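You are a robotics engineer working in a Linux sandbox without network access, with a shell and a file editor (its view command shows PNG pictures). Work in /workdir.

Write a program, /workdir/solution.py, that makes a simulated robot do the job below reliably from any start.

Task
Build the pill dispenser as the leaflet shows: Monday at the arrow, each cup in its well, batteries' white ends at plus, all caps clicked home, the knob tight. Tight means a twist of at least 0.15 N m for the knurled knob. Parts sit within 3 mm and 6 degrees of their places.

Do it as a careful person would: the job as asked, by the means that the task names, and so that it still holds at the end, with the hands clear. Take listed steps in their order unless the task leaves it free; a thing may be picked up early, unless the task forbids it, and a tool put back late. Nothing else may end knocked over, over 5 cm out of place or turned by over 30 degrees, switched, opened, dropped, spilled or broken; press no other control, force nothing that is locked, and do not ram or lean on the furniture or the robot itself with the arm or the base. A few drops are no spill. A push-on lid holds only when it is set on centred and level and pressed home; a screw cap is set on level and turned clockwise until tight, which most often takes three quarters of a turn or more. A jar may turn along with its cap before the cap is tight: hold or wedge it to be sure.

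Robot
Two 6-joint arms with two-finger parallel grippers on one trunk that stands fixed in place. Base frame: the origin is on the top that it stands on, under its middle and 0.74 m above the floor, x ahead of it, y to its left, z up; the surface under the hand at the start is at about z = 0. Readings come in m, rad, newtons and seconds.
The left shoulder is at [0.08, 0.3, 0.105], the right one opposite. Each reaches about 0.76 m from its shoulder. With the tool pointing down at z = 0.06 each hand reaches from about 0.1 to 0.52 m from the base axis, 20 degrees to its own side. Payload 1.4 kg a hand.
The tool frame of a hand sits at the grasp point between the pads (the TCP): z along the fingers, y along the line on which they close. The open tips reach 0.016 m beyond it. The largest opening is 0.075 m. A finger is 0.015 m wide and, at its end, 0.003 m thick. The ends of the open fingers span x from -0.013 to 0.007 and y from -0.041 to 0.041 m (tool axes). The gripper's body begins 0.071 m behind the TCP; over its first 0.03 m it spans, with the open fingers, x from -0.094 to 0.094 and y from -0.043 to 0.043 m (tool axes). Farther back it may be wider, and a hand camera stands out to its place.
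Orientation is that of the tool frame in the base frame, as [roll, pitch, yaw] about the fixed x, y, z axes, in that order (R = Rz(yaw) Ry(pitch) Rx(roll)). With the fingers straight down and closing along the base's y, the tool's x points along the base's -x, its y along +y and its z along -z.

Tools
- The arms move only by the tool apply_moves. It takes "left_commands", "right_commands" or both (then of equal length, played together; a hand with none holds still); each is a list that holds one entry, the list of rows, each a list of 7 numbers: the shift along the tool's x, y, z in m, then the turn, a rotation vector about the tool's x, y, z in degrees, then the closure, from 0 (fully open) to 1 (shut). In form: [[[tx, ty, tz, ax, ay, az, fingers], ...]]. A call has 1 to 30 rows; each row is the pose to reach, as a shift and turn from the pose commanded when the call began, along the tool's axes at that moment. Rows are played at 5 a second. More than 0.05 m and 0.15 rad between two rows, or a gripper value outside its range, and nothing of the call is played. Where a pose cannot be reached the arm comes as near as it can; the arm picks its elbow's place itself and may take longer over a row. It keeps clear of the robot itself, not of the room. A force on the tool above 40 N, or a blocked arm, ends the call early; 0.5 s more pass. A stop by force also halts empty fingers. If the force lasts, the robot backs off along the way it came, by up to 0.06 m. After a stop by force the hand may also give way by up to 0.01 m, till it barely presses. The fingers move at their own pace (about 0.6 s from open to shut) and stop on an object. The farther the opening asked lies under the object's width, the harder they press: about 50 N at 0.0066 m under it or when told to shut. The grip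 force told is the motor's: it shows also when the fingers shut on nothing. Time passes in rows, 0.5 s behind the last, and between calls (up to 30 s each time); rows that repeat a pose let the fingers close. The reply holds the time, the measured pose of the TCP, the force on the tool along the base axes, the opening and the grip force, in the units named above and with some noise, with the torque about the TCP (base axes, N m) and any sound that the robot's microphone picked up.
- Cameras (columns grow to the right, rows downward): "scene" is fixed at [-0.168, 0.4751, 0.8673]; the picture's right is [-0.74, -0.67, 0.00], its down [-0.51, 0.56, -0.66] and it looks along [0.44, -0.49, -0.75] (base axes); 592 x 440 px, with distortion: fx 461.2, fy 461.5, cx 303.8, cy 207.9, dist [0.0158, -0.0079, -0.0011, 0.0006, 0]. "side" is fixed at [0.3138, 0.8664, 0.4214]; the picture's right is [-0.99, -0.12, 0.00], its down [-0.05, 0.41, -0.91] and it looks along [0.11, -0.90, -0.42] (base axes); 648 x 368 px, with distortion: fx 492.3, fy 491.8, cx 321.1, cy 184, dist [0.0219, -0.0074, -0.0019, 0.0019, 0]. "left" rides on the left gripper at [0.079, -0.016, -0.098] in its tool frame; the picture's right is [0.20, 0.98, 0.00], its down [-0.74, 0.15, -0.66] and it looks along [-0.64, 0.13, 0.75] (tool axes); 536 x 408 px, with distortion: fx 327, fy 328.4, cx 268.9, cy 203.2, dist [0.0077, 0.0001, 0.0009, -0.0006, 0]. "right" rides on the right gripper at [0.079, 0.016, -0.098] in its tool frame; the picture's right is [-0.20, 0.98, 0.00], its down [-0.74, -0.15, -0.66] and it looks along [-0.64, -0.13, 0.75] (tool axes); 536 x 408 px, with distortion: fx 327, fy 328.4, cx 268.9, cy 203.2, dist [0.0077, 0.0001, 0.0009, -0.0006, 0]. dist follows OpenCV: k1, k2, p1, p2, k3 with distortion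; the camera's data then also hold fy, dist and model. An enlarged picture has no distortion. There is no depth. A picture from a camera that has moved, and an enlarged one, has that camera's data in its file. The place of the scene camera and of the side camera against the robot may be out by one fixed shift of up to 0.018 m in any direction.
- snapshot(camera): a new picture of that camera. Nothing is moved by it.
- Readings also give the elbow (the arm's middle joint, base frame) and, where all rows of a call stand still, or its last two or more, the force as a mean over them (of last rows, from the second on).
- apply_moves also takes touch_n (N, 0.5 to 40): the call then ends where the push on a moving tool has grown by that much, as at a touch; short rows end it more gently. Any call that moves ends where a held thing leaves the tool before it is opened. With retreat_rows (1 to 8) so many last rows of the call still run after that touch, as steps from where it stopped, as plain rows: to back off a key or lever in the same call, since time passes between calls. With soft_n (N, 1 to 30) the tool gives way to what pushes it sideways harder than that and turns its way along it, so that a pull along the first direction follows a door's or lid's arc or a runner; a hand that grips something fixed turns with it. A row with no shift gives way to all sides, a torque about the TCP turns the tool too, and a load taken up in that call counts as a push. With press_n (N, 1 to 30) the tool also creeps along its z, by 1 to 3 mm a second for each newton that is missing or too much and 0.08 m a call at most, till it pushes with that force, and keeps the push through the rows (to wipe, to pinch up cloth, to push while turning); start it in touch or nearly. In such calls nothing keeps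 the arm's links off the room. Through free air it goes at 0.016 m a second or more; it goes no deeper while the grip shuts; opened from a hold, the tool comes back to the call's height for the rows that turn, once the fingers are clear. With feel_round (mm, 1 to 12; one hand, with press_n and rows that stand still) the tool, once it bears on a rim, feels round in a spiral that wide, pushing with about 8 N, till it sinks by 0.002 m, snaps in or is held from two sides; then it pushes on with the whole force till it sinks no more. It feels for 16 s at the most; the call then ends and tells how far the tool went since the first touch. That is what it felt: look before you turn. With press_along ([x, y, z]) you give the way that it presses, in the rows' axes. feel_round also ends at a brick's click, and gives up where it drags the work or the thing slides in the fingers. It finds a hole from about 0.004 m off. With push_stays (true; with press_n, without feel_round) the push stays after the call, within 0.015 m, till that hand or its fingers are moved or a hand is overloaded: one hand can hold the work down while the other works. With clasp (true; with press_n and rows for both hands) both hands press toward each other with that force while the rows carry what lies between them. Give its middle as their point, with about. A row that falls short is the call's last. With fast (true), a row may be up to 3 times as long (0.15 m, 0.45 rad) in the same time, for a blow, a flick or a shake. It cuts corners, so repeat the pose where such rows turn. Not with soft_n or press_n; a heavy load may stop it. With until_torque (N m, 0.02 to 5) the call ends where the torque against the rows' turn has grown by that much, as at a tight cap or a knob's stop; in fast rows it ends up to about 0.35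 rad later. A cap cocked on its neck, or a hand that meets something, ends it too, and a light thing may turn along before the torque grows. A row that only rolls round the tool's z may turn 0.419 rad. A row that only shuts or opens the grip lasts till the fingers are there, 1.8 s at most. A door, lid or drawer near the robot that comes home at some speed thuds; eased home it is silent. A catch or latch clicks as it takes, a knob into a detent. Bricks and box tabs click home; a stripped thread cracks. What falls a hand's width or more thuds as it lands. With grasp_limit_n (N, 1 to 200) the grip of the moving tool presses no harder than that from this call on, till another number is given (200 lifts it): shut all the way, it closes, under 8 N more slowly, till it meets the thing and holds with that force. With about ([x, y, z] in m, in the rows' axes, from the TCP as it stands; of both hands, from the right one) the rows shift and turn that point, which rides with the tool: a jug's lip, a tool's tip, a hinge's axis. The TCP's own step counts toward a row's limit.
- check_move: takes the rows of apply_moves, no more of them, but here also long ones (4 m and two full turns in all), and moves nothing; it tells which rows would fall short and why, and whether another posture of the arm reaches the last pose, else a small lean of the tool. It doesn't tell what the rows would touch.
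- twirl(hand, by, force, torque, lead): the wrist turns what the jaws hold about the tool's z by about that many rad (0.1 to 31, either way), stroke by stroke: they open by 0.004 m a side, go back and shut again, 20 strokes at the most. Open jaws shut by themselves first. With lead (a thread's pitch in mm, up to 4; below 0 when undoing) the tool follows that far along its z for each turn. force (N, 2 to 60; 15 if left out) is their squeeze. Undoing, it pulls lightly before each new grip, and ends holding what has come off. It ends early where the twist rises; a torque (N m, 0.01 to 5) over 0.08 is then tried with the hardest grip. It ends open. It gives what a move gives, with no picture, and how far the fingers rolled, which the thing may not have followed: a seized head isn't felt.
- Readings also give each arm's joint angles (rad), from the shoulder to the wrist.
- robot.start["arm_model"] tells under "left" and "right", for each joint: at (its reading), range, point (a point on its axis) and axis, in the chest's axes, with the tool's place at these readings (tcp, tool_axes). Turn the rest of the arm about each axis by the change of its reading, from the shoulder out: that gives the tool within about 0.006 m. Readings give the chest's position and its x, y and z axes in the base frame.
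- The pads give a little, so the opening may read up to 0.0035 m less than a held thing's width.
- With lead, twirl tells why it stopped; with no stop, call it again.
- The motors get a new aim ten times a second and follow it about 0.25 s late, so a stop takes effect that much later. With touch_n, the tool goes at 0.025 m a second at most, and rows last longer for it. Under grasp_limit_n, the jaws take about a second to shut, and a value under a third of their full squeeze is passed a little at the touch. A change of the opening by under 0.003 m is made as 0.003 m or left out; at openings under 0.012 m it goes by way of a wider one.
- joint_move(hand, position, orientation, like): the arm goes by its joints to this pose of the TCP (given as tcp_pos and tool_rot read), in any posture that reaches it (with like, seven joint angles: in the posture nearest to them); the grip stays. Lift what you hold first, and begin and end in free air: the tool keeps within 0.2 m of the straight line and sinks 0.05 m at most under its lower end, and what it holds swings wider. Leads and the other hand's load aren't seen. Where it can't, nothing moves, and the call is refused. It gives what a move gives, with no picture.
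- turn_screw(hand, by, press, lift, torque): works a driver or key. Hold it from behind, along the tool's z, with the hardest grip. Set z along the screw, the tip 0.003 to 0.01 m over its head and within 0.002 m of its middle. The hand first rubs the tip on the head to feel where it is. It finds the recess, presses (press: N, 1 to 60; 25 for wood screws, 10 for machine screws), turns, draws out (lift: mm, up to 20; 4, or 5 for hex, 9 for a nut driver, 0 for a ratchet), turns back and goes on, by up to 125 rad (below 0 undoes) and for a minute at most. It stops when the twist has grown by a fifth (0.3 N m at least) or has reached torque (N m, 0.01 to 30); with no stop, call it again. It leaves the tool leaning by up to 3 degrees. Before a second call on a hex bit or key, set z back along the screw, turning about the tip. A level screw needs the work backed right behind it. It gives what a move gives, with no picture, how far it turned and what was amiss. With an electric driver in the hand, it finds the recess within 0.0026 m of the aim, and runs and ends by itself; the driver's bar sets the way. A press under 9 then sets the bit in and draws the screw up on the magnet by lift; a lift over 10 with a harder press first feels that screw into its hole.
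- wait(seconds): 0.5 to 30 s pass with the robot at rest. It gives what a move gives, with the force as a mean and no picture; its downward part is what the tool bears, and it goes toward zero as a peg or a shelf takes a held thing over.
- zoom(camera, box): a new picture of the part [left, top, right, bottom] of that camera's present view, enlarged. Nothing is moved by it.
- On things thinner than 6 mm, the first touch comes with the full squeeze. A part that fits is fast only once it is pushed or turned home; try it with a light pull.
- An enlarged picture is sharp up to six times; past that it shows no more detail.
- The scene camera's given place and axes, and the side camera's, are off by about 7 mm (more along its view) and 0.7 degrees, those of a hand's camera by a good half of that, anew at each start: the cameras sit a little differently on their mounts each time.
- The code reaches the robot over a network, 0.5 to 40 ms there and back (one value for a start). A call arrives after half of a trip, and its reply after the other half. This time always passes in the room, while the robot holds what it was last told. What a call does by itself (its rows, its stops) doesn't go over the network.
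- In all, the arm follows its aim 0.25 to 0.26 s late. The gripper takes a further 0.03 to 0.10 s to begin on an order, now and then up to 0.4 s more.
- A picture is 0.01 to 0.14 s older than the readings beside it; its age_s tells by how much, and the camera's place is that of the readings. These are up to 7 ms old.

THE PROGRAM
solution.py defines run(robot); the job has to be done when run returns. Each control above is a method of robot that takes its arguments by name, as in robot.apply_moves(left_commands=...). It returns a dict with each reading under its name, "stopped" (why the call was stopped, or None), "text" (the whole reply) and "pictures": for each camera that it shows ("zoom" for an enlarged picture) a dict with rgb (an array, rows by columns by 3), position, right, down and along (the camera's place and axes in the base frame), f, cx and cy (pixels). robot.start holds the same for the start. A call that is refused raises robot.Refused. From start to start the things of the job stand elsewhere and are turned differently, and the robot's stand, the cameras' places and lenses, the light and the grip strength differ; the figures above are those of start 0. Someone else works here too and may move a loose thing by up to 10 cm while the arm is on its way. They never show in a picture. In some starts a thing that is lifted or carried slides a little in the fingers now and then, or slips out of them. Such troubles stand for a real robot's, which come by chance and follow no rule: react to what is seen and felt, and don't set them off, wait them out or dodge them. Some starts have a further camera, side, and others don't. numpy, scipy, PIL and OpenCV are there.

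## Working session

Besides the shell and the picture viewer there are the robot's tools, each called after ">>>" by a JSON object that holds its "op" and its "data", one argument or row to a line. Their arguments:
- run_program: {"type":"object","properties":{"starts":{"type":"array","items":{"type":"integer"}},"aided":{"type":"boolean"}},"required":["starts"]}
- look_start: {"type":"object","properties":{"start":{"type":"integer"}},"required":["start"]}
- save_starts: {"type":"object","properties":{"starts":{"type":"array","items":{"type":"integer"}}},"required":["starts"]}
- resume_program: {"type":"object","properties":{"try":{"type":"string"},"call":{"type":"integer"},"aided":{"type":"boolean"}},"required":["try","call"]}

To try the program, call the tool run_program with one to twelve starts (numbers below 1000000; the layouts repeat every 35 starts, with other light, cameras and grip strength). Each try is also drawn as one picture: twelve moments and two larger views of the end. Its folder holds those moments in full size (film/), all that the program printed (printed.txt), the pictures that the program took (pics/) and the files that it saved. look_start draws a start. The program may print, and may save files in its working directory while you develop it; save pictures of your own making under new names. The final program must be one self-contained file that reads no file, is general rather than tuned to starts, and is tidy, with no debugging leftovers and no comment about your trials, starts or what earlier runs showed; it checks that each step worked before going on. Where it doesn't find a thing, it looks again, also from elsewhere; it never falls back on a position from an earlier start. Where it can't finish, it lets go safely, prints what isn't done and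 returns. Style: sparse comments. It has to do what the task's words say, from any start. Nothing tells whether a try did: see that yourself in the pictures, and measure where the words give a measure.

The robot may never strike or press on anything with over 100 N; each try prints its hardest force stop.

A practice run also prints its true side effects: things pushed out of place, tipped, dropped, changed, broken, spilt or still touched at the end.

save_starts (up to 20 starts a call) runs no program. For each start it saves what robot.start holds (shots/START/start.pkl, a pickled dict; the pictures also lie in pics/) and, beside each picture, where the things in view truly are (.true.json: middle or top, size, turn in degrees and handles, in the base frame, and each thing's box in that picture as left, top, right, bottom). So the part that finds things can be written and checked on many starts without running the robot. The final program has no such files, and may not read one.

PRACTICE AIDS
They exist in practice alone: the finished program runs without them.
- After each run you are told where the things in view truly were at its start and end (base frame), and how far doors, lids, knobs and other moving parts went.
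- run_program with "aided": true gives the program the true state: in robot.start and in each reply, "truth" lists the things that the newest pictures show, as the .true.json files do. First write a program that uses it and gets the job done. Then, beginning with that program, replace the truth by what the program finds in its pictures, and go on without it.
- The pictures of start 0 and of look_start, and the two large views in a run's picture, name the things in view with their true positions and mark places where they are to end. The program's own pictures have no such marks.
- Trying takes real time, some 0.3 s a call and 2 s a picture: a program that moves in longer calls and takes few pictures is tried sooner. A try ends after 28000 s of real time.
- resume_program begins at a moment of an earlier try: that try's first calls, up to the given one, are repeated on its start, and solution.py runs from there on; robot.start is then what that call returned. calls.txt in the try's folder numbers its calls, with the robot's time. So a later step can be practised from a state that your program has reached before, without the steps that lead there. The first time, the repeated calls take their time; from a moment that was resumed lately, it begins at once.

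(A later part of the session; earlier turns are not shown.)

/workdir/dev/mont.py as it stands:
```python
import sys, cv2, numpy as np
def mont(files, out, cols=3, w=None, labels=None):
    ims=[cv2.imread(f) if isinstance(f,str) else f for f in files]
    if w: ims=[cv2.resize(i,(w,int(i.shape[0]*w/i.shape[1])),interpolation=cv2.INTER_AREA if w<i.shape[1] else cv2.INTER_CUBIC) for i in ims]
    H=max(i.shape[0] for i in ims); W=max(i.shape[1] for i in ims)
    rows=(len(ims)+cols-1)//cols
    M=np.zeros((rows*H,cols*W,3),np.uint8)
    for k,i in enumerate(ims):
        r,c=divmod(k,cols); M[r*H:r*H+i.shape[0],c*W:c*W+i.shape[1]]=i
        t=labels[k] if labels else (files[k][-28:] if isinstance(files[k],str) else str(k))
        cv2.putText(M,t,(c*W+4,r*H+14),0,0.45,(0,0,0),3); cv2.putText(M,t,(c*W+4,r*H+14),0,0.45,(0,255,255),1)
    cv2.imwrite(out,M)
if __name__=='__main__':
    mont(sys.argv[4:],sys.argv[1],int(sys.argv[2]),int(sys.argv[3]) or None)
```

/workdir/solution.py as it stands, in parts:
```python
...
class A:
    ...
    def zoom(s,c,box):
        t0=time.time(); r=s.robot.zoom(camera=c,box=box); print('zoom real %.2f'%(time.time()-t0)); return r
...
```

```bash
cd /workdir; cat > dev/base0.py <<'E'
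import pickle, time
import cv2
import numpy as np
from scipy.spatial.transform import Rotation as Rot
np.set_printoptions(precision=4,suppress=True,linewidth=200)

SIDE = {'left': 1.0, 'right': -1.0}
FLIP = np.diag([-1.0, 1.0, -1.0])
WRIST = np.array([0.044, 0.0, 0.1663])
LOW = np.array([-2.583, -1.535, 0.035, -1.535, 0.035, -2.059])
HIGH = np.array([3.019, 2.059, 3.054, 1.535, 3.106, 2.059])
FORE, FORE_UP = np.hypot(0.245, 0.06), np.arctan2(0.06, 0.245)

def rx(a):
    c, s = np.cos(a), np.sin(a)
    return np.array([[1, 0, 0], [0, c, -s], [0, s, c]])
def ry(a):
    c, s = np.cos(a), np.sin(a)
    return np.array([[c, 0, s], [0, 1, 0], [-s, 0, c]])
def rz(a):
    c, s = np.cos(a), np.sin(a)
    return np.array([[c, -s, 0], [s, c, 0], [0, 0, 1]])
def frame(R=np.eye(3), p=(0, 0, 0)):
    T = np.eye(4); T[:3, :3], T[:3, 3] = R, p
    return T
def inv(T):
    return frame(T[:3, :3].T, -T[:3, :3].T @ T[:3, 3])
def rotvec(R):
    return Rot.from_matrix(R[:3, :3]).as_rotvec()
def turn(v):
    return Rot.from_rotvec(v).as_matrix()
def tool(p, yaw=0.0, tilt=0.0):
    return frame(rz(yaw) @ ry(-tilt) @ FLIP, p)

def forward(hand, q):
    s = SIDE[hand]
    th, ph = q[1] + q[2] - np.pi / 2, q[1] + q[2] + q[3] - np.pi
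    A = rz(-s * q[0])
    R = A @ ry(ph) @ rx(s * (q[4] - np.pi / 2)) @ rz(s * q[5]) @ FLIP
    r = 0.02 + 0.264 * np.sin(q[1]) + FORE * np.cos(th - FORE_UP) - 0.074 * np.sin(ph)
    z = 0.105 + 0.264 * np.cos(q[1]) - FORE * np.sin(th - FORE_UP) - 0.074 * np.cos(ph)
    return frame(R, np.array([0.06, 0.3 * s, 0]) + A @ [r, 0, z] + R @ WRIST)

def inverse(hand, T):
    s = SIDE[hand]
    w = T[:3, 3] - T[:3, :3] @ WRIST - [0.06, 0.3 * s, 0.105]
    a = np.arctan2(w[1], w[0])
    M = rz(-a) @ T[:3, :3] @ FLIP
    ph, b, c = np.arctan2(M[0, 2], M[2, 2]), -np.arcsin(np.clip(M[1, 2], -1, 1)), np.arctan2(M[1, 0], M[1, 1])
    r, z = np.hypot(w[0], w[1]) - 0.02 + 0.074 * np.sin(ph), w[2] + 0.074 * np.cos(ph)
    d = np.hypot(r, z)
    k = (d * d - 0.264 ** 2 - FORE ** 2) / (2 * 0.264 * FORE)
    if abs(k) > 1:
        return None
    bend = np.arccos(k)
    q2 = np.arctan2(r, z) - np.arctan2(FORE * np.sin(bend), 0.264 + FORE * np.cos(bend))
    q3 = bend + FORE_UP
    return np.array([-s * a, q2, q3, ph + np.pi - q2 - q3, np.pi / 2 + s * b, s * c])

def margin(hand,T):
    q=inverse(hand,T)
    return -1 if q is None else min((q-LOW).min(),(HIGH-q).min(),q[2]-0.45)

class Arm:
    def __init__(s,robot,h):
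        s.robot,s.h=robot,h; s.take(robot.start); s.cmd=s.T.copy(); s.g=1-s.gap/0.075 if s.gap<0.074 else 0
        p=robot.start['pictures'].get(h) or robot.snapshot(camera=h)['pictures'][h]
        s.cam=inv(s.T)@frame(np.c_[p['right'],p['down'],p['along']],p['position']); s.p=p
    def take(s,r):
        h=s.h; s.r=r
        s.T=frame(Rot.from_euler('xyz',r[h+'_tool_rot']).as_matrix(),r[h+'_tcp_pos']); s.q=np.delete(r[h+'_joint angles'],2); s.gap=r[h+'_finger_gap']; s.F=np.array(r[h+'_force'])
    def play(s,Ts,g=None,**kw):
        if g is not None: s.g=g
        for i in range(0,len(Ts),30):
            rows=[]
            for T in Ts[i:i+30]:
                D=inv(s.cmd)@T; rows.append([*map(float,D[:3,3]),*map(float,np.degrees(rotvec(D))),float(s.g)])
            r=s.robot.apply_moves(**{s.h+'_commands':[rows]},**kw); s.take(r); s.cmd=T.copy()
            extra=[l for l in r['text'].split('\n') if not l.startswith(('t:','left_','right_','chest'))]
            if extra: print('   #',r['t'],extra)
            if r['stopped'] or 'out of reach' in r['text']: s.cmd=s.T.copy(); break
        return r
    def line(s,T,g=None,step=0.03,hold=0,**kw):
        D=inv(s.cmd)@T; v=rotvec(D); n=int(max(np.linalg.norm(D[:3,3])/step,np.linalg.norm(v)/0.12))+1
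        return s.play([s.cmd@frame(turn(v*k/n),D[:3,3]*k/n) for k in range(1,n+1)]+[T]*hold,g,**kw)
    def joint(s,T,g=None,**kw):
        q0,q1=inverse(s.h,s.cmd),inverse(s.h,T); n=1
        assert margin(s.h,T)>0,('unreachable',T,q1)
        while True:
            Ts=[forward(s.h,q0+(q1-q0)*k/n) for k in range(n+1)]
            if all(np.linalg.norm((inv(a)@b)[:3,3])<0.045 and np.linalg.norm(rotvec(inv(a)@b))<0.14 for a,b in zip(Ts,Ts[1:])): break
            n+=1
        return s.play(Ts[1:],g,**kw)
    def az(s,P): return np.arctan2(P[1]-0.3*SIDE[s.h],P[0]-0.06)
    def view(s,P,dist,dyaw=0,tilt=0,px=(268,110)):
        T=tool((0,0,0),s.az(P)+np.radians(dyaw),np.radians(tilt)); C=T@s.cam
        d=np.array([(px[0]-s.p['cx'])/s.p['f'],(px[1]-s.p['cy'])/s.p['f'],1]); d/=np.linalg.norm(d)
        T[:3,3]=np.array(P)-C[:3,:3]@d*dist-C[:3,3]
        return T
    def via(s,T,z=0.15):
        for X in (s.cmd,T):
            U=X.copy(); U[2,3]=max(z,U[2,3])
            k=0
            while margin(s.h,U)<0.02 and k<12:
                U[:3,:3]=turn(np.radians(-5)*np.array([-np.sin(s.az(U[:3,3])),np.cos(s.az(U[:3,3])),0]))@U[:3,:3]; k+=1
            s.joint(U)
        s.line(T)
def zoom_at(robot,name,p,P,size):
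    c=np.array([p['right'],p['down'],p['along']])@(np.array(P)-p['position']); u=p['f']*c[0]/c[2]+p['cx']; v=p['f']*c[1]/c[2]+p['cy']
    H,W=p['rgb'].shape[:2]; w=min(max(p['f']*size/c[2],W/6),W); h=w*H/W
    l=np.clip(u-w/2,0,W-w); t=np.clip(v-h/2,0,H-h)
    return robot.zoom(camera=name,box=[int(l),int(t),int(l+w),int(t+h)])['pictures']['zoom']
def hand_pic(a):
    C=a.T@a.cam; p=dict(a.p); p.update(position=C[:3,3],right=C[:3,0],down=C[:3,1],along=C[:3,2]); return p
E
cat > dev/e1.py <<'E'
def run(robot):
    L,R=Arm(robot,'left'),Arm(robot,'right')
    for a in (L,R): print(a.q,inverse(a.h,a.T),(forward(a.h,a.q)-a.T)[:3].ravel())
    log=[]
    def shot(a,name,P,size,dist,dyaw=0,tilt=0):
        T=a.view(P,dist,dyaw,tilt)
        if margin(a.h,T)<0.02 or T[2,3]<0.05: print('skip',name,dyaw,tilt,T[:3,3],margin(a.h,T)); return
        a.via(T,0.14)
        p=zoom_at(robot,a.h,hand_pic(a),P,size); log.append((name,a.h,a.T,a.q,p)); print(len(log),name,T[:3,3],(a.T-T)[:3,3])
    shot(R,'cup',[0.332,-0.525,0.016],0.08,0.17,0,0)
    shot(R,'cover',[0.503,-0.544,0.029],0.26,0.26,0,0)
    shot(R,'cover',[0.503,-0.544,0.058],0.1,0.2,0,0)
    shot(R,'washer',[0.456,-0.347,0.013],0.08,0.18,0,0)
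    shot(R,'spindle',[0.40,-0.18,0.06],0.16,0.24,0,0)
    shot(R,'spindle',[0.40,-0.18,0.09],0.05,0.18,0,10)
    shot(R,'base',[0.36,-0.18,0.02],0.36,0.30,-20,0)
    shot(R,'bay',[0.265,-0.15,0.03],0.10,0.18,-30,-15)
    shot(R,'bay',[0.265,-0.15,0.03],0.10,0.18,40,0)
    shot(R,'bay',[0.265,-0.15,0.03],0.10,0.18,-110,0)
    shot(R,'post',[0.28,-0.21,0.03],0.10,0.18,-30,0)
    shot(R,'hatch',[0.088,-0.158,0.011],0.10,0.18,0,-20)
    shot(L,'wheel',[0.415,0.045,0.015],0.22,0.24,0,0)
    shot(L,'wheel',[0.415,0.045,0.015],0.07,0.2,0,-10)
    shot(L,'lens',[0.162,-0.009,0.012],0.07,0.18,0,0)
    shot(L,'batt',[0.236,0.09,0.007],0.08,0.18,30,0)
    shot(L,'lid',[0.273,0.289,0.012],0.08,0.18,0,-10)
    pickle.dump(log,open('log.pkl','wb'))
    sc=robot.start['pictures']['side']
    R.via(tool([0.25,-0.55,0.12],-0.9,0.2))
    L.via(tool([0.15,0.45,0.12],0.9,0.0))
    for P in ([0.40,-0.18,0.06],[0.27,-0.18,0.03],[0.415,0.045,0.015],[0.503,-0.544,0.029],[0.273,0.289,0.012],[0.162,-0.009,0.012]): zoom_at(robot,'side',sc,P,0.15)
E
cat dev/base0.py dev/e1.py > solution.py
```

```text
(no output)
```

>>> {"op": "run_program", "data": {
  "starts": [24]
}}

```text
start 24: the program ran to its end; ended at 55 s after 56 calls; force stops 0; side effects: none; picture: runs/005_start24/film.png
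truly, at the start (base frame, m): dispenser base middle [0.36, -0.18, 0.05], turned -90.0 degrees; monday dose cup middle [0.278, -0.426, 0.016], turned 95.0 degrees; tuesday dose cup middle [0.143, -0.417, 0.016], turned -151.0 degrees; wednesday dose cup middle [0.341, -0.437, 0.016], turned 107.0 degrees; thursday dose cup middle [0.334, -0.367, 0.016], turned -72.0 degrees; friday dose cup middle [0.243, -0.37, 0.016], turned -1.0 degrees; saturday dose cup middle [0.332, -0.525, 0.016], turned -103.0 degrees; sunday dose cup middle [0.387, -0.314, 0.016], turned 7.0 degrees; cup wheel middle [0.415, 0.045, 0.015], turned -50.0 degrees; dispenser cover middle [0.503, -0.544, 0.029], turned -12.0 degrees; cover washer middle [0.456, -0.347, 0.013], turned -62.0 degrees; dispenser battery middle [0.236, 0.09, 0.007], turned -86.0 degrees; dispenser battery middle [0.087, 0.054, 0.007], turned -41.0 degrees; battery hatch middle [0.088, -0.158, 0.011], turned -19.0 degrees; alarm lens middle [0.162, -0.009, 0.012], turned 93.0 degrees; window lid middle [0.273, 0.289, 0.012], turned 116.0 degrees
truly, at the end (base frame, m): dispenser base middle [0.36, -0.18, 0.05], turned -90.0 degrees; monday dose cup middle [0.278, -0.426, 0.016], turned 95.0 degrees; tuesday dose cup middle [0.143, -0.417, 0.016], turned -151.0 degrees; wednesday dose cup middle [0.341, -0.437, 0.016], turned 107.0 degrees; thursday dose cup middle [0.334, -0.367, 0.016], turned -72.0 degrees; friday dose cup middle [0.243, -0.37, 0.016], turned -1.0 degrees; saturday dose cup middle [0.332, -0.525, 0.016], turned -103.0 degrees; sunday dose cup middle [0.387, -0.314, 0.016], turned 7.0 degrees; cup wheel middle [0.415, 0.045, 0.015], turned -50.0 degrees; dispenser cover middle [0.503, -0.544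, 0.029], turned -12.0 degrees; cover washer middle [0.456, -0.347, 0.013], turned -62.0 degrees; dispenser battery middle [0.236, 0.09, 0.007], turned -86.0 degrees; dispenser battery middle [0.087, 0.054, 0.007], turned -41.0 degrees; battery hatch middle [0.162, -0.151, 0.011], turned -21.0 degrees; alarm lens middle [0.162, -0.009, 0.012], turned 93.0 degrees; window lid middle [0.273, 0.289, 0.012], turned 116.0 degrees
llow a turn about the tool's z of: [0.175, -4.014]"]
   # 24.4 ["right joints allow a turn about the tool's z of: [0.175, -4.014]"]
6 bay [ 0.2656 -0.1536  0.0952] [0.0004 0.0014 0.0018]
   # 25.2 ["right joints allow a turn about the tool's z of: [0.175, -4.014]"]
   # 27.6 ["right joints allow a turn about the tool's z of: [1.571, -2.618]"]
   # 28.5 ["right joints allow a turn about the tool's z of: [1.571, -2.618]"]
7 post [ 0.2835 -0.2109  0.0952] [-0.0002  0.0013  0.002 ]
   # 29.3 ["right joints allow a turn about the tool's z of: [1.571, -2.618]"]
   # 32.1 ["right joints allow a turn about the tool's z of: [1.222, -1.222]"]
   # 33.2 ["right joints allow a turn about the tool's z of: [2.094, -2.094]"]
8 hatch [ 0.0934 -0.1329  0.071 ] [-0.0002  0.0012  0.0016]
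skip wheel 0 0 [0.3954 0.0545 0.1337] -0.2868695503174361
skip wheel 0 -10 [0.4226 0.0391 0.0971] -1
   # 34.0 ["left joints allow a turn about the tool's z of: [2.094, -2.094]"]
   # 36.6 ['left hand out of reach, approached as far as the arm can: row 10 (row 10: the arm would meet the other arm; short by 0.039 m and 0.122 rad)', "left joints allow a turn about the tool's z of: [0.0, -0.349]"]
   # 37.3 ['left hand out of reach, approached as far as the arm can: row 1 (row 1: the arm would meet the other arm; short by 0.021 m and 0.035 rad)', "left joints allow a turn about the tool's z of: [0.0, -0.349]"]
9 lens [ 0.1644 -0.012   0.0765] [0.0369 0.015  0.0628]
   # 38.1 ["left joints allow a turn about the tool's z of: [0.0, -0.349]"]
   # 39.9 ["left joints allow a turn about the tool's z of: [1.396, -1.571]"]
   # 41.0 ["left joints allow a turn about the tool's z of: [1.92, -0.349]"]
10 batt [0.2398 0.09   0.0715] [-0.0022 -0.0029 -0.0003]
   # 42.0 ["left joints allow a turn about the tool's z of: [1.396, -1.571]"]
   # 43.6 ["left joints allow a turn about the tool's z of: [2.094, -2.094]"]
   # 44.7 ["left joints allow a turn about the tool's z of: [2.094, -2.094]"]
11 lid [0.2877 0.2896 0.0749] [-0.0008 -0.0035  0.0015]
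   # 45.7 ["right joints allow a turn about the tool's z of: [1.571, -1.571]"]
   # 49.7 ["right joints allow a turn about the tool's z of: [2.094, -2.094]"]
   # 50.4 ["right joints allow a turn about the tool's z of: [2.094, -2.094]"]
   # 51.4 ["left joints allow a turn about the tool's z of: [2.094, -2.094]"]
   # 53.3 ["left joints allow a turn about the tool's z of: [2.094, -2.269]"]
   # 54.3 ["left joints allow a turn about the tool's z of: [2.094, -2.269]"]
```

```bash
cd /workdir; d=runs/005_start24; grep -v '#' $d/printed.txt | cut -c1-200; ls $d/pics/*zoom*.png | wc -l; python3 dev/mont.py v/m1.png 3 0 $(ls $d/pics/*zoom*.png | head -11); python3 dev/mont.py v/m2.png 3 0 $(ls $d/pics/*zoom*.png | tail -6)
```

```text
[0.009 0.443 1.316 1.408 1.566 0.009] [0.0074 0.443  1.3151 1.4095 1.565  0.008 ] [-0.      0.0006  0.0005  0.0002  0.0006  0.      0.001  -0.0004 -0.0006  0.001  -0.     -0.0003]
[-1.084  0.377  1.395  1.361  1.573 -1.082] [-1.0846  0.3776  1.3934  1.3621  1.5731 -1.0811] [-0.     -0.0016  0.0001  0.0002 -0.0016  0.     -0.      0.0001 -0.0001 -0.      0.     -0.0002]
1 cup [ 0.3371 -0.531   0.0721] [ 0.0005 -0.0011  0.0054]
skip cover 0 0 [ 0.4802 -0.5238  0.1666] -1
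skip cover 0 0 [ 0.4995 -0.5405  0.1413] -1
2 washer [ 0.4595 -0.3478  0.0782] [-0.0008  0.0012  0.0045]
skip spindle 0 0 [ 0.3782 -0.1825  0.1795] -0.12711773833962314
3 spindle [ 0.3928 -0.183   0.1548] [ 0.0029 -0.0002 -0.001 ]
skip base -20 0 [ 0.3134 -0.1712  0.1938] -0.08808926342821333
4 bay [ 0.2853 -0.1482  0.092 ] [-0.0003 -0.0004  0.0032]
5 bay [ 0.2663 -0.1466  0.0952] [0.0001 0.0018 0.0027]
6 bay [ 0.2656 -0.1536  0.0952] [0.0004 0.0014 0.0018]
7 post [ 0.2835 -0.2109  0.0952] [-0.0002  0.0013  0.002 ]
8 hatch [ 0.0934 -0.1329  0.071 ] [-0.0002  0.0012  0.0016]
skip wheel 0 0 [0.3954 0.0545 0.1337] -0.2868695503174361
skip wheel 0 -10 [0.4226 0.0391 0.0971] -1
9 lens [ 0.1644 -0.012   0.0765] [0.0369 0.015  0.0628]
10 batt [0.2398 0.09   0.0715] [-0.0022 -0.0029 -0.0003]
11 lid [0.2877 0.2896 0.0749] [-0.0008 -0.0035  0.0015]
17
```

View /workdir/v/m1.png

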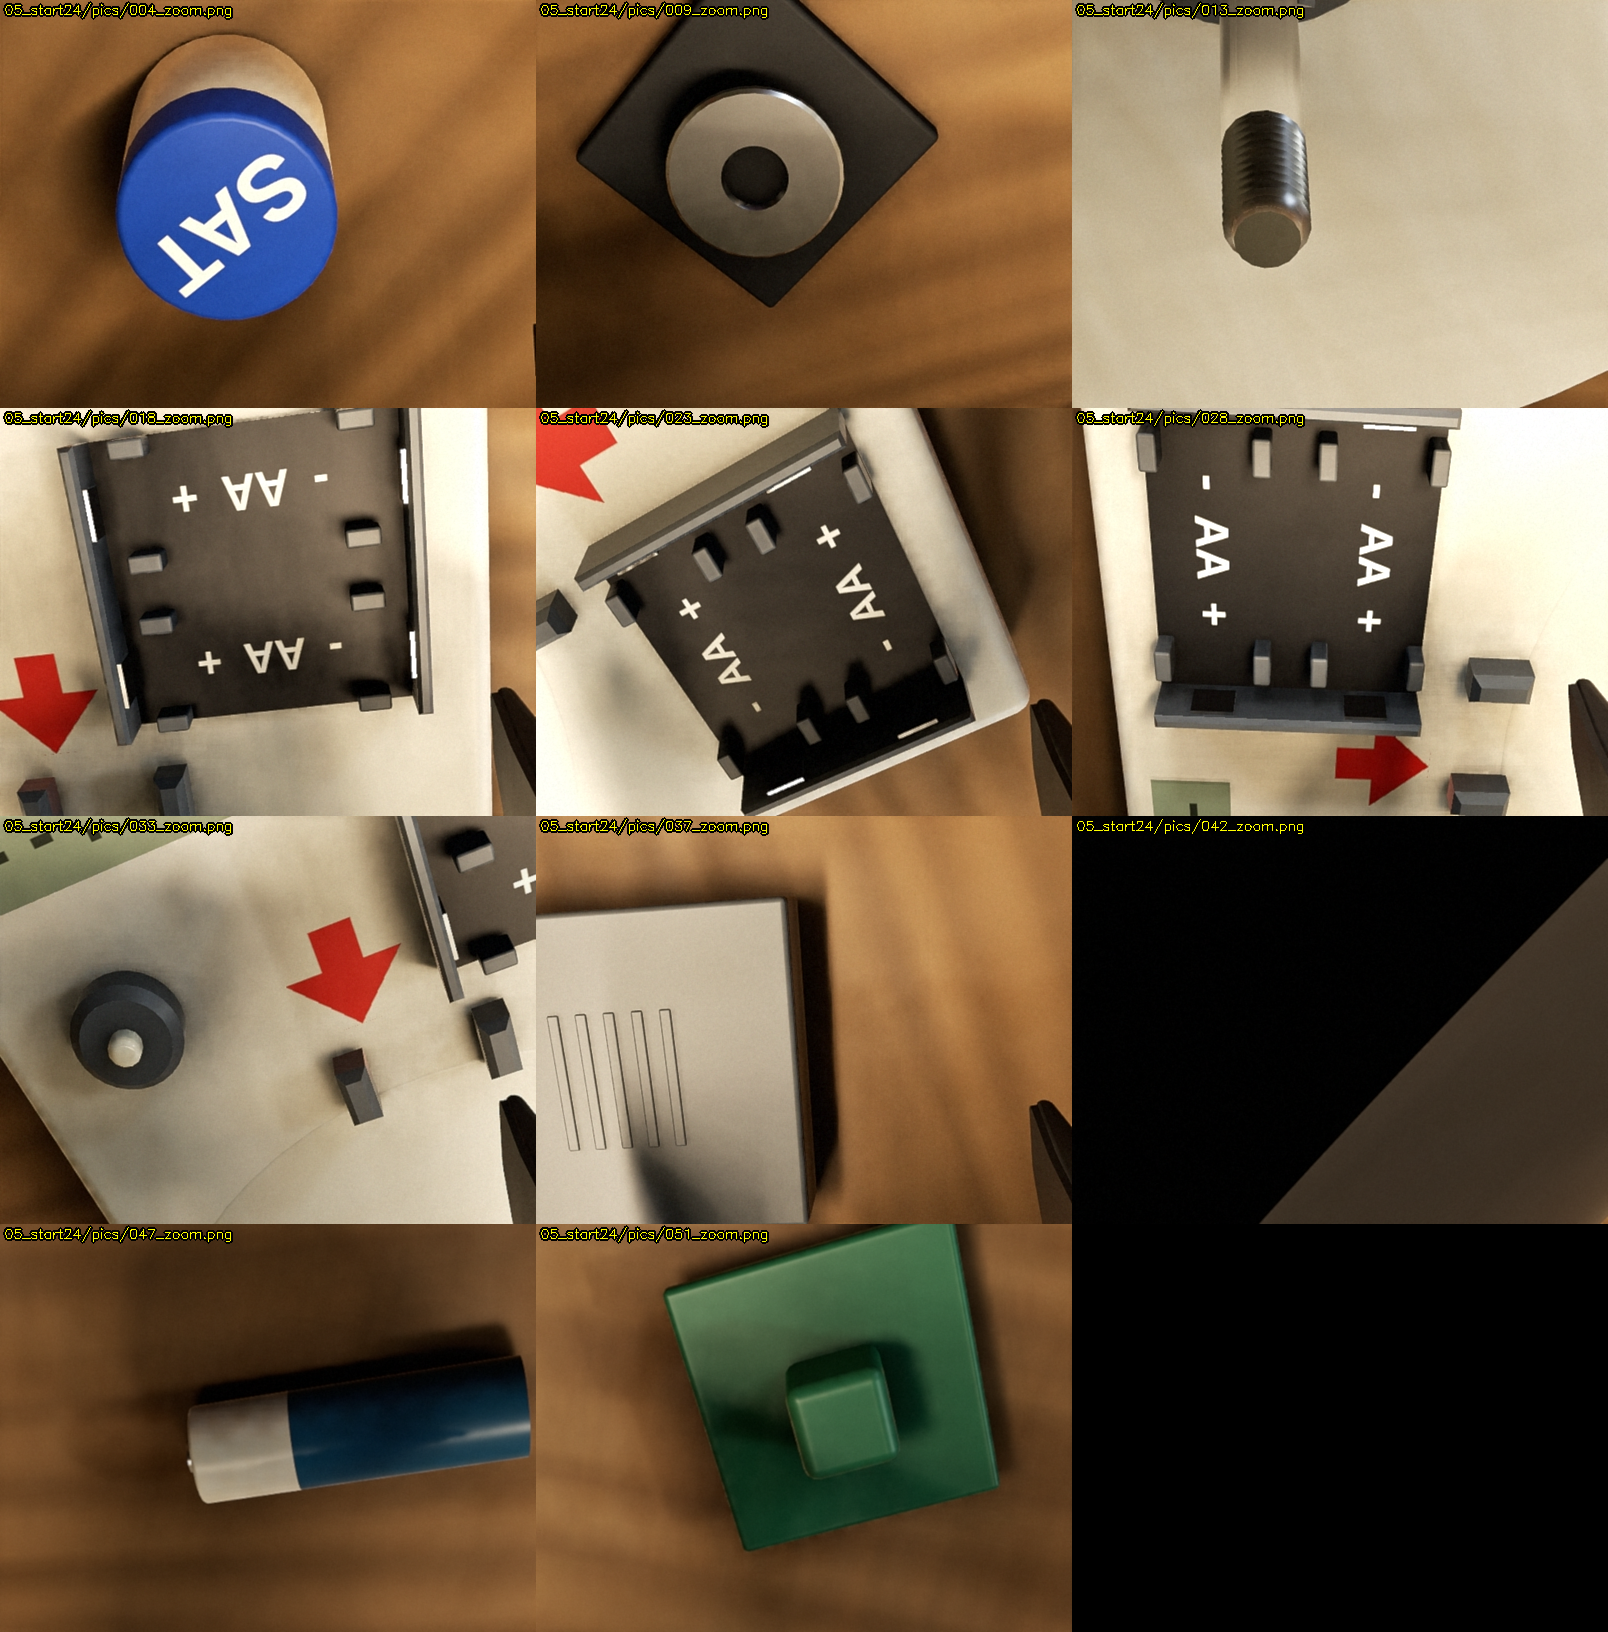

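View /workdir/v/m2.png

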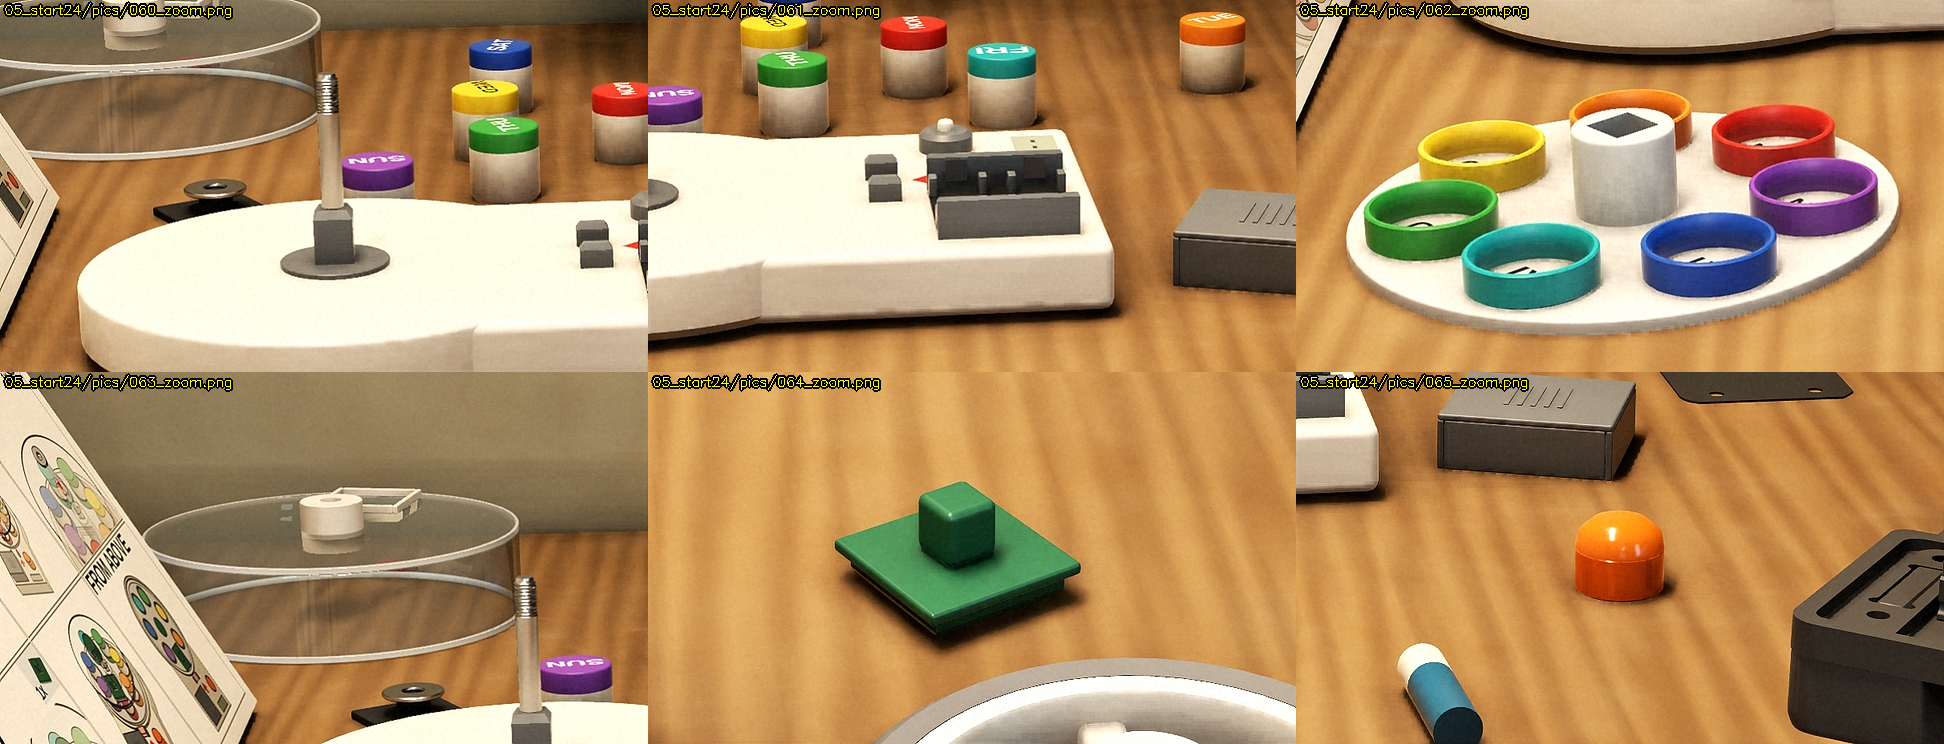

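```bash
cd /workdir; cat > dev/util.py <<'E'
import json,cv2,numpy as np,pickle,glob
from scipy.spatial.transform import Rotation as Rot
np.set_printoptions(precision=4,suppress=True,linewidth=200)
def load(f):
    p=json.load(open(f.replace('.png','.json'))); p={k:(np.array(v) if isinstance(v,list) else v) for k,v in p.items()}
    p['rgb']=cv2.imread(f)[:,:,::-1].copy(); return p
def grid(f,out,scale=2,step=50):
    im=cv2.imread(f); im=cv2.resize(im,None,fx=scale,fy=scale,interpolation=cv2.INTER_CUBIC)
    for x in range(0,im.shape[1]//scale,step):
        cv2.putText(im,str(x),(x*scale,10),0,0.35,(255,0,255),1)
        for y in range(0,im.shape[0]//scale,step): cv2.circle(im,(x*scale,y*scale),1,(255,0,255),-1)
    for y in range(0,im.shape[0]//scale,step): cv2.putText(im,str(y),(0,y*scale+4),0,0.35,(255,0,255),1)
    if out: cv2.imwrite(out,im)
    return im
E
cat > dev/ba0.py <<'E'
import sys; sys.path.insert(0,'dev')
from util import *
from scipy.optimize import least_squares
F={'sc':'runs/003_start24/pics/007_zoom.png','s1':'runs/005_start24/pics/060_zoom.png','s2':'runs/005_start24/pics/061_zoom.png'}
for k in (18,23,28,33): F[k]=f'runs/005_start24/pics/0{k}_zoom.png'
P={k:load(f) for k,f in F.items()}
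O={
'tip':{'sc':(205,77),'s1':(327,74)},
'disc':{'sc':(209,167),'s1':(335,263)},
'arrow':{'sc':(373,247),'s2':(264,180),18:(57,345),23:(0,0),28:(355,358),33:(362,207)},
'aL':{'sc':(393,271),18:(97,281),33:(401,127),28:(0,0)},
'aR':{'sc':(403,243),23:(67,94),28:(298,398),33:(287,170)},
'aT1':{18:(53,246),28:(263,340),33:(350,101)},
'aT2':{18:(14,249),28:(263,370),33:(307,118),23:(81,48)},
'led':{'sc':(442,199),'s2':(297,121),33:(125,234)},
'plusN':{'sc':(405,299),18:(185,90),23:(292,129),28:(142,207)},
'plusF':{'sc':(359,296),18:(210,254),23:(154,200),28:(297,214)},
'minN':{'sc':(378,353),18:(321,70),23:(351,237),28:(134,74)},
'minF':{'sc':(333,327),18:(336,238),23:(220,299),28:(304,84)},
'wPF':{'sc':(361,259),'s2':(279,155),18:(122,338),23:(42,172),28:(348,325)},
'wPN':{'sc':(441,301),'s2':(414,151),18:(62,41),23:(308,33),28:(84,317)},
'wMF':{'sc':(298,323),'s2':(288,199),18:(428,305),28:(389,2)},
'wMN':{'sc':(380,366),'s2':(432,196)},
'lcd1':{'sc':(446,275),28:(159,375)},
}
O['plusN']['sc']=(405,322); 
O={n:{k:v for k,v in o.items() if v!=(0,0)} for n,o in O.items()}
names=list(O); cams=[k for k in F if k not in('s2',)]
def proj(k,X,d):
    p=P[k];R=np.array([p['right'],p['down'],p['along']]); c=R@Rot.from_rotvec(d[:3]).as_matrix()@(X-p['position']-d[3:]); return p['f']*c[:2]/c[2]+[p['cx'],p['cy']]
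def res(x,pr=False):
    X=x[:3*len(names)].reshape(-1,3);D=dict(zip(cams,x[3*len(names):].reshape(-1,6)));D['s2']=D['s1']
    r=[]
    for n,Y in zip(names,X):
        for k,uv in O[n].items():
            e=proj(k,Y,D[k])-uv; r+=list(e)
            if pr and np.abs(e).max()>2: print(n,k,e)
    for k in cams: r+=list(D[k][:3]/(0.01 if isinstance(k,str) else 0.06))+list(D[k][3:]/0.01)
    r+=list((X[0]-[0.4,-0.18,0.1])/0.0001)+list((X[1][:2]-[0.4,-0.18])/0.0001)+[(X[2][1]+0.18)/0.0001]
    z=[X[names.index(n)][2] for n in('arrow','aL','aR','aT1','aT2','lcd1')]; r+=list((np.array(z)-np.mean(z))/0.0001)
    return np.array(r)
x0=np.r_[np.tile([0.3,-0.18,0.025],len(names)),np.zeros(6*len(cams))]
s=least_squares(res,x0,loss='soft_l1'); res(s.x,True)
for n,Y in zip(names,s.x.reshape(-1,3)): print(n,((Y-[0.4,-0.18,0])*1000).round(1))
D=dict(zip(cams,s.x[3*len(names):].reshape(-1,6)));D['s2']=D['s1']
for k in cams: print(k,np.degrees(D[k][:3]).round(2),(D[k][3:]*1000).round(1))
for k,p in P.items():
    R=np.array([p['right'],p['down'],p['along']])@Rot.from_rotvec(D[k][:3]).as_matrix(); p['right'],p['down'],p['along']=R; p['position']=p['position']+D[k][3:]-[0.4,-0.18,0]
pickle.dump(P,open('dev/baseviews.pkl','wb'))
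E
python3 dev/ba0.py
```

```text
disc sc [2.8704 0.0737]
arrow s2 [  3.8873 -10.8965]
aL sc [-13.1897  -2.0304]
aR 23 [-44.2253 -76.2655]
aT2 18 [0.4284 2.9122]
aT2 23 [  0.0986 -18.4798]
led sc [-4.2921  4.6528]
plusN 23 [-0.3124  4.4467]
plusF 18 [-6.9423  0.1274]
plusF 23 [3.9781 0.5448]
plusF 28 [ 2.1677 -0.0211]
minN 18 [3.0923 0.3559]
minN 23 [-4.8991 -0.5896]
minF 18 [-2.4138  0.1287]
wPF sc [ 2.4519 -4.3249]
wPF s2 [-0.7403  2.791 ]
wPF 18 [-3.0589  0.4028]
wPF 23 [15.1147  0.6998]
wPN sc [ 2.2388 -2.806 ]
wMF sc [-2.2826 -0.1066]
lcd1 sc [-2.9367 -0.0848]
tip [ -0.   0. 100.]
disc [ 0.   0.  29.1]
arrow [-107.3   -0.    35.9]
aL [-119.    10.1   36. ]
aR [-118.8   -9.9   36. ]
aT1 [-126.3    3.6   36. ]
aT2 [-126.2   -3.7   36. ]
led [-121.7  -39.1   43.4]
plusN [-149.6   30.7   34.3]
plusF [-120.3   29.9   33.4]
minN [-149.9   54.7   35.1]
minF [-120.8   54.4   35.6]
wPF [-110.2   12.5   43.8]
wPN [-160.4   12.9   44.7]
wMF [-109.    69.8   45.2]
wMN [-159.5   67.1   43.8]
lcd1 [-148.    -5.7   36. ]
sc [-0.69  0.28  0.97] [-2.8 -3.8 -4.7]
s1 [ 0.07 -0.58  0.2 ] [ 8.5  5.5 -2.4]
18 [-8.62  5.72  0.86] [-10.1 -12.4  -3.5]
23 [-2.79 -3.51  1.6 ] [ 1.7 -0.6 12.6]
28 [-1.51 -0.32  2.97] [14.  -1.9  6.1]
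33 [-1.26  3.47  0.71] [ 0.8 11.2 -5.9]
```

```bash
cd /workdir; cat >> dev/util.py <<'E'
def rect(p,z,x0,x1,y0,y1,res=0.00025,T=np.eye(4),step=10):
    xs=np.arange(x0,x1,res); ys=np.arange(y1,y0,-res); X,Y=np.meshgrid(xs,ys)
    W=np.stack([X,Y,np.full_like(X,z)],-1)@T[:3,:3].T+T[:3,3]
    c=(W-p['position'])@np.array([p['right'],p['down'],p['along']]).T
    u=p['f']*c[...,0]/c[...,2]+p['cx']; v=p.get('fy',p['f'])*c[...,1]/c[...,2]+p['cy']
    im=cv2.remap(p['rgb'][:,:,::-1],u.astype('f'),v.astype('f'),cv2.INTER_CUBIC).copy()
    for x in range(int(np.ceil(x0*1000/step))*step,int(x1*1000),step):
        U=int(round((x/1000-x0)/res)); cv2.putText(im,str(x),(U-12,12),0,0.35,(255,0,255),1)
        for y in range(int(np.ceil(y0*1000/step))*step,int(y1*1000),step):
            V=int(round((y1-y/1000)/res)); cv2.drawMarker(im,(U,V),(255,0,255),0,3); cv2.putText(im,str(y),(0,V+4),0,0.35,(255,0,255),1)
    return im
E
cat > dev/t.py <<'E'
import sys; sys.path.insert(0,'dev')
from util import *
from mont import mont
P=pickle.load(open('dev/baseviews.pkl','rb'))
a=rect(P['sc'],0.028,-0.19,0.1,-0.1,0.1,0.00025)
cv2.imwrite('v/m1.png',a)
E
python3 dev/t.py
```

```text
(no output)
```

View /workdir/v/m1.png

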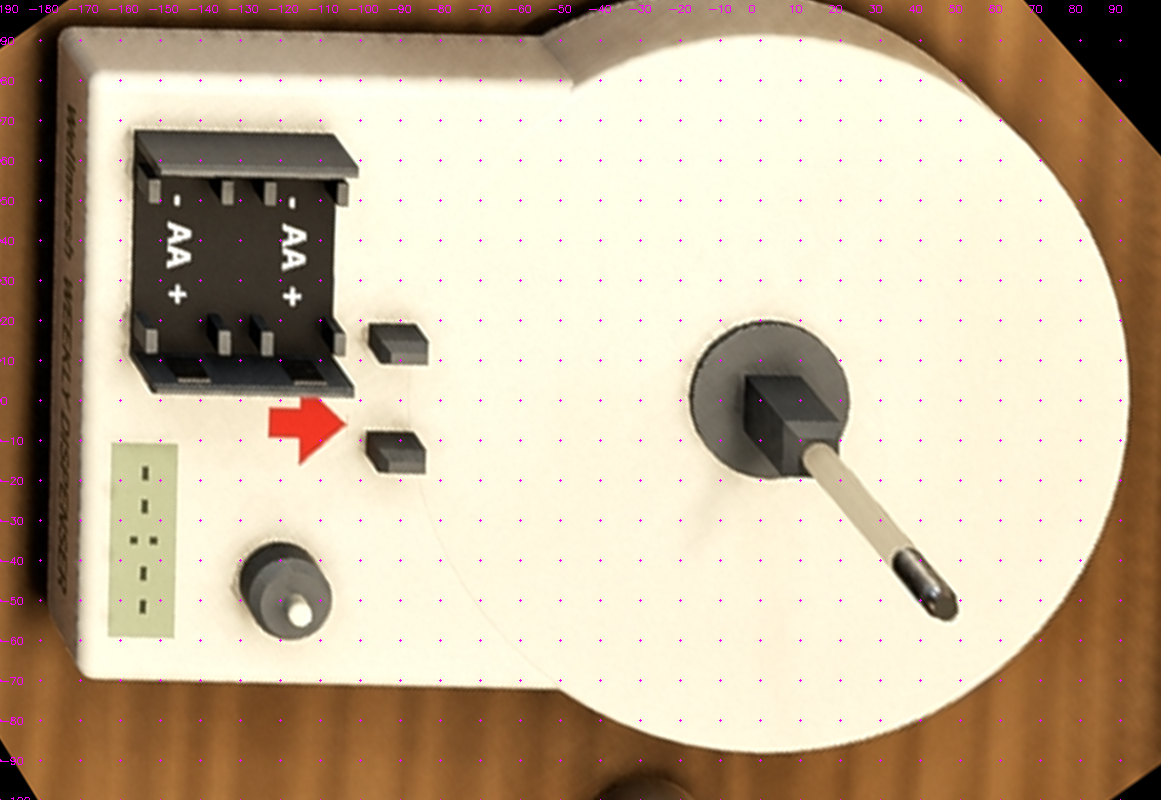

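```bash
cd /workdir; sed -i "s/if not l.startswith(('t:','left_','right_','chest'))/if not l.startswith(('t:','left_','right_','chest')) and 'joints allow' not in l/" dev/base0.py
cat > dev/e2.py <<'E'
def run(robot):
    L,R=Arm(robot,'left'),Arm(robot,'right')
    tr={t['name']:t for t in robot.start['truth']}
    b=tr['dispenser base']; yaw=np.radians(b['yaw']+90); c=np.array(b['centre']); c[2]=0
    B=frame(rz(yaw),c+rz(yaw)@[0.04,0,0])
    a,o=(L,R) if c[1]>0 else (R,L)
    log=[]; t0=time.time()
    rng=np.random.default_rng(1)
    n=0
    while n<36:
        P=(B@[rng.uniform(-0.15,0.0),rng.uniform(-0.04,0.04),0.03,1])[:3]
        T=a.view(P,rng.uniform(0.17,0.33),rng.uniform(-100,100),rng.uniform(-20,30),px=(268,150))
        T=T@frame(rx(rng.uniform(-0.2,0.2)))
        if margin(a.h,T)<0.05 or T[2,3]<0.075 or T[0,3]>0.42 or T[0,3]<0.2: continue
        if T[2,3]<0.14 and np.linalg.norm(T[:2,3]-B[:2,3])<0.09: continue
        w=T[:3,3]-T[:3,:3]@[0.044,0,0.1]
        if w[0]>0.42: continue
        if n and abs(inverse(a.h,T)[5]-a.q[5])>1.2: continue
        if min(T[2,3],a.T[2,3])<0.14: a.via(T,0.14)
        else: a.joint(T)
        n+=1
        p=robot.zoom(camera=a.h,box=[0,0,536,408])['pictures']['zoom']
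        p2=robot.zoom(camera=a.h,box=[134,40,402,244])['pictures']['zoom']
        log.append(dict(h=a.h,T=a.T,q=a.q,cmd=a.cmd,F=a.F,pics=[p,p2]))
    a.via(tool([0.3,0.3*SIDE[a.h],0.13],0,0.1))
    fixed=[]
    for cam in ('scene','side'):
        if cam in robot.start['pictures']:
            for P,s in (((B@[-0.04,0,0.03,1])[:3],0.36),((B@[-0.125,0,0.03,1])[:3],0.18),((B@[0,0,0.05,1])[:3],0.2)):
                fixed.append(zoom_at(robot,cam,robot.start['pictures'][cam],P,s))
    fing=[]
    for g in (0,0.3,0.6,0.8,1.0):
        a.play([a.cmd]*3,g); fing.append((a.gap,a.T,robot.zoom(camera=a.h,box=[0,0,536,408])['pictures']['zoom']))
    pickle.dump(dict(B=B,log=log,fixed=fixed,fing=fing,truth=tr),open('log.pkl','wb'))
    print('real',time.time()-t0)
E
cat dev/base0.py dev/e2.py > solution.py
```

```text
(no output)
```

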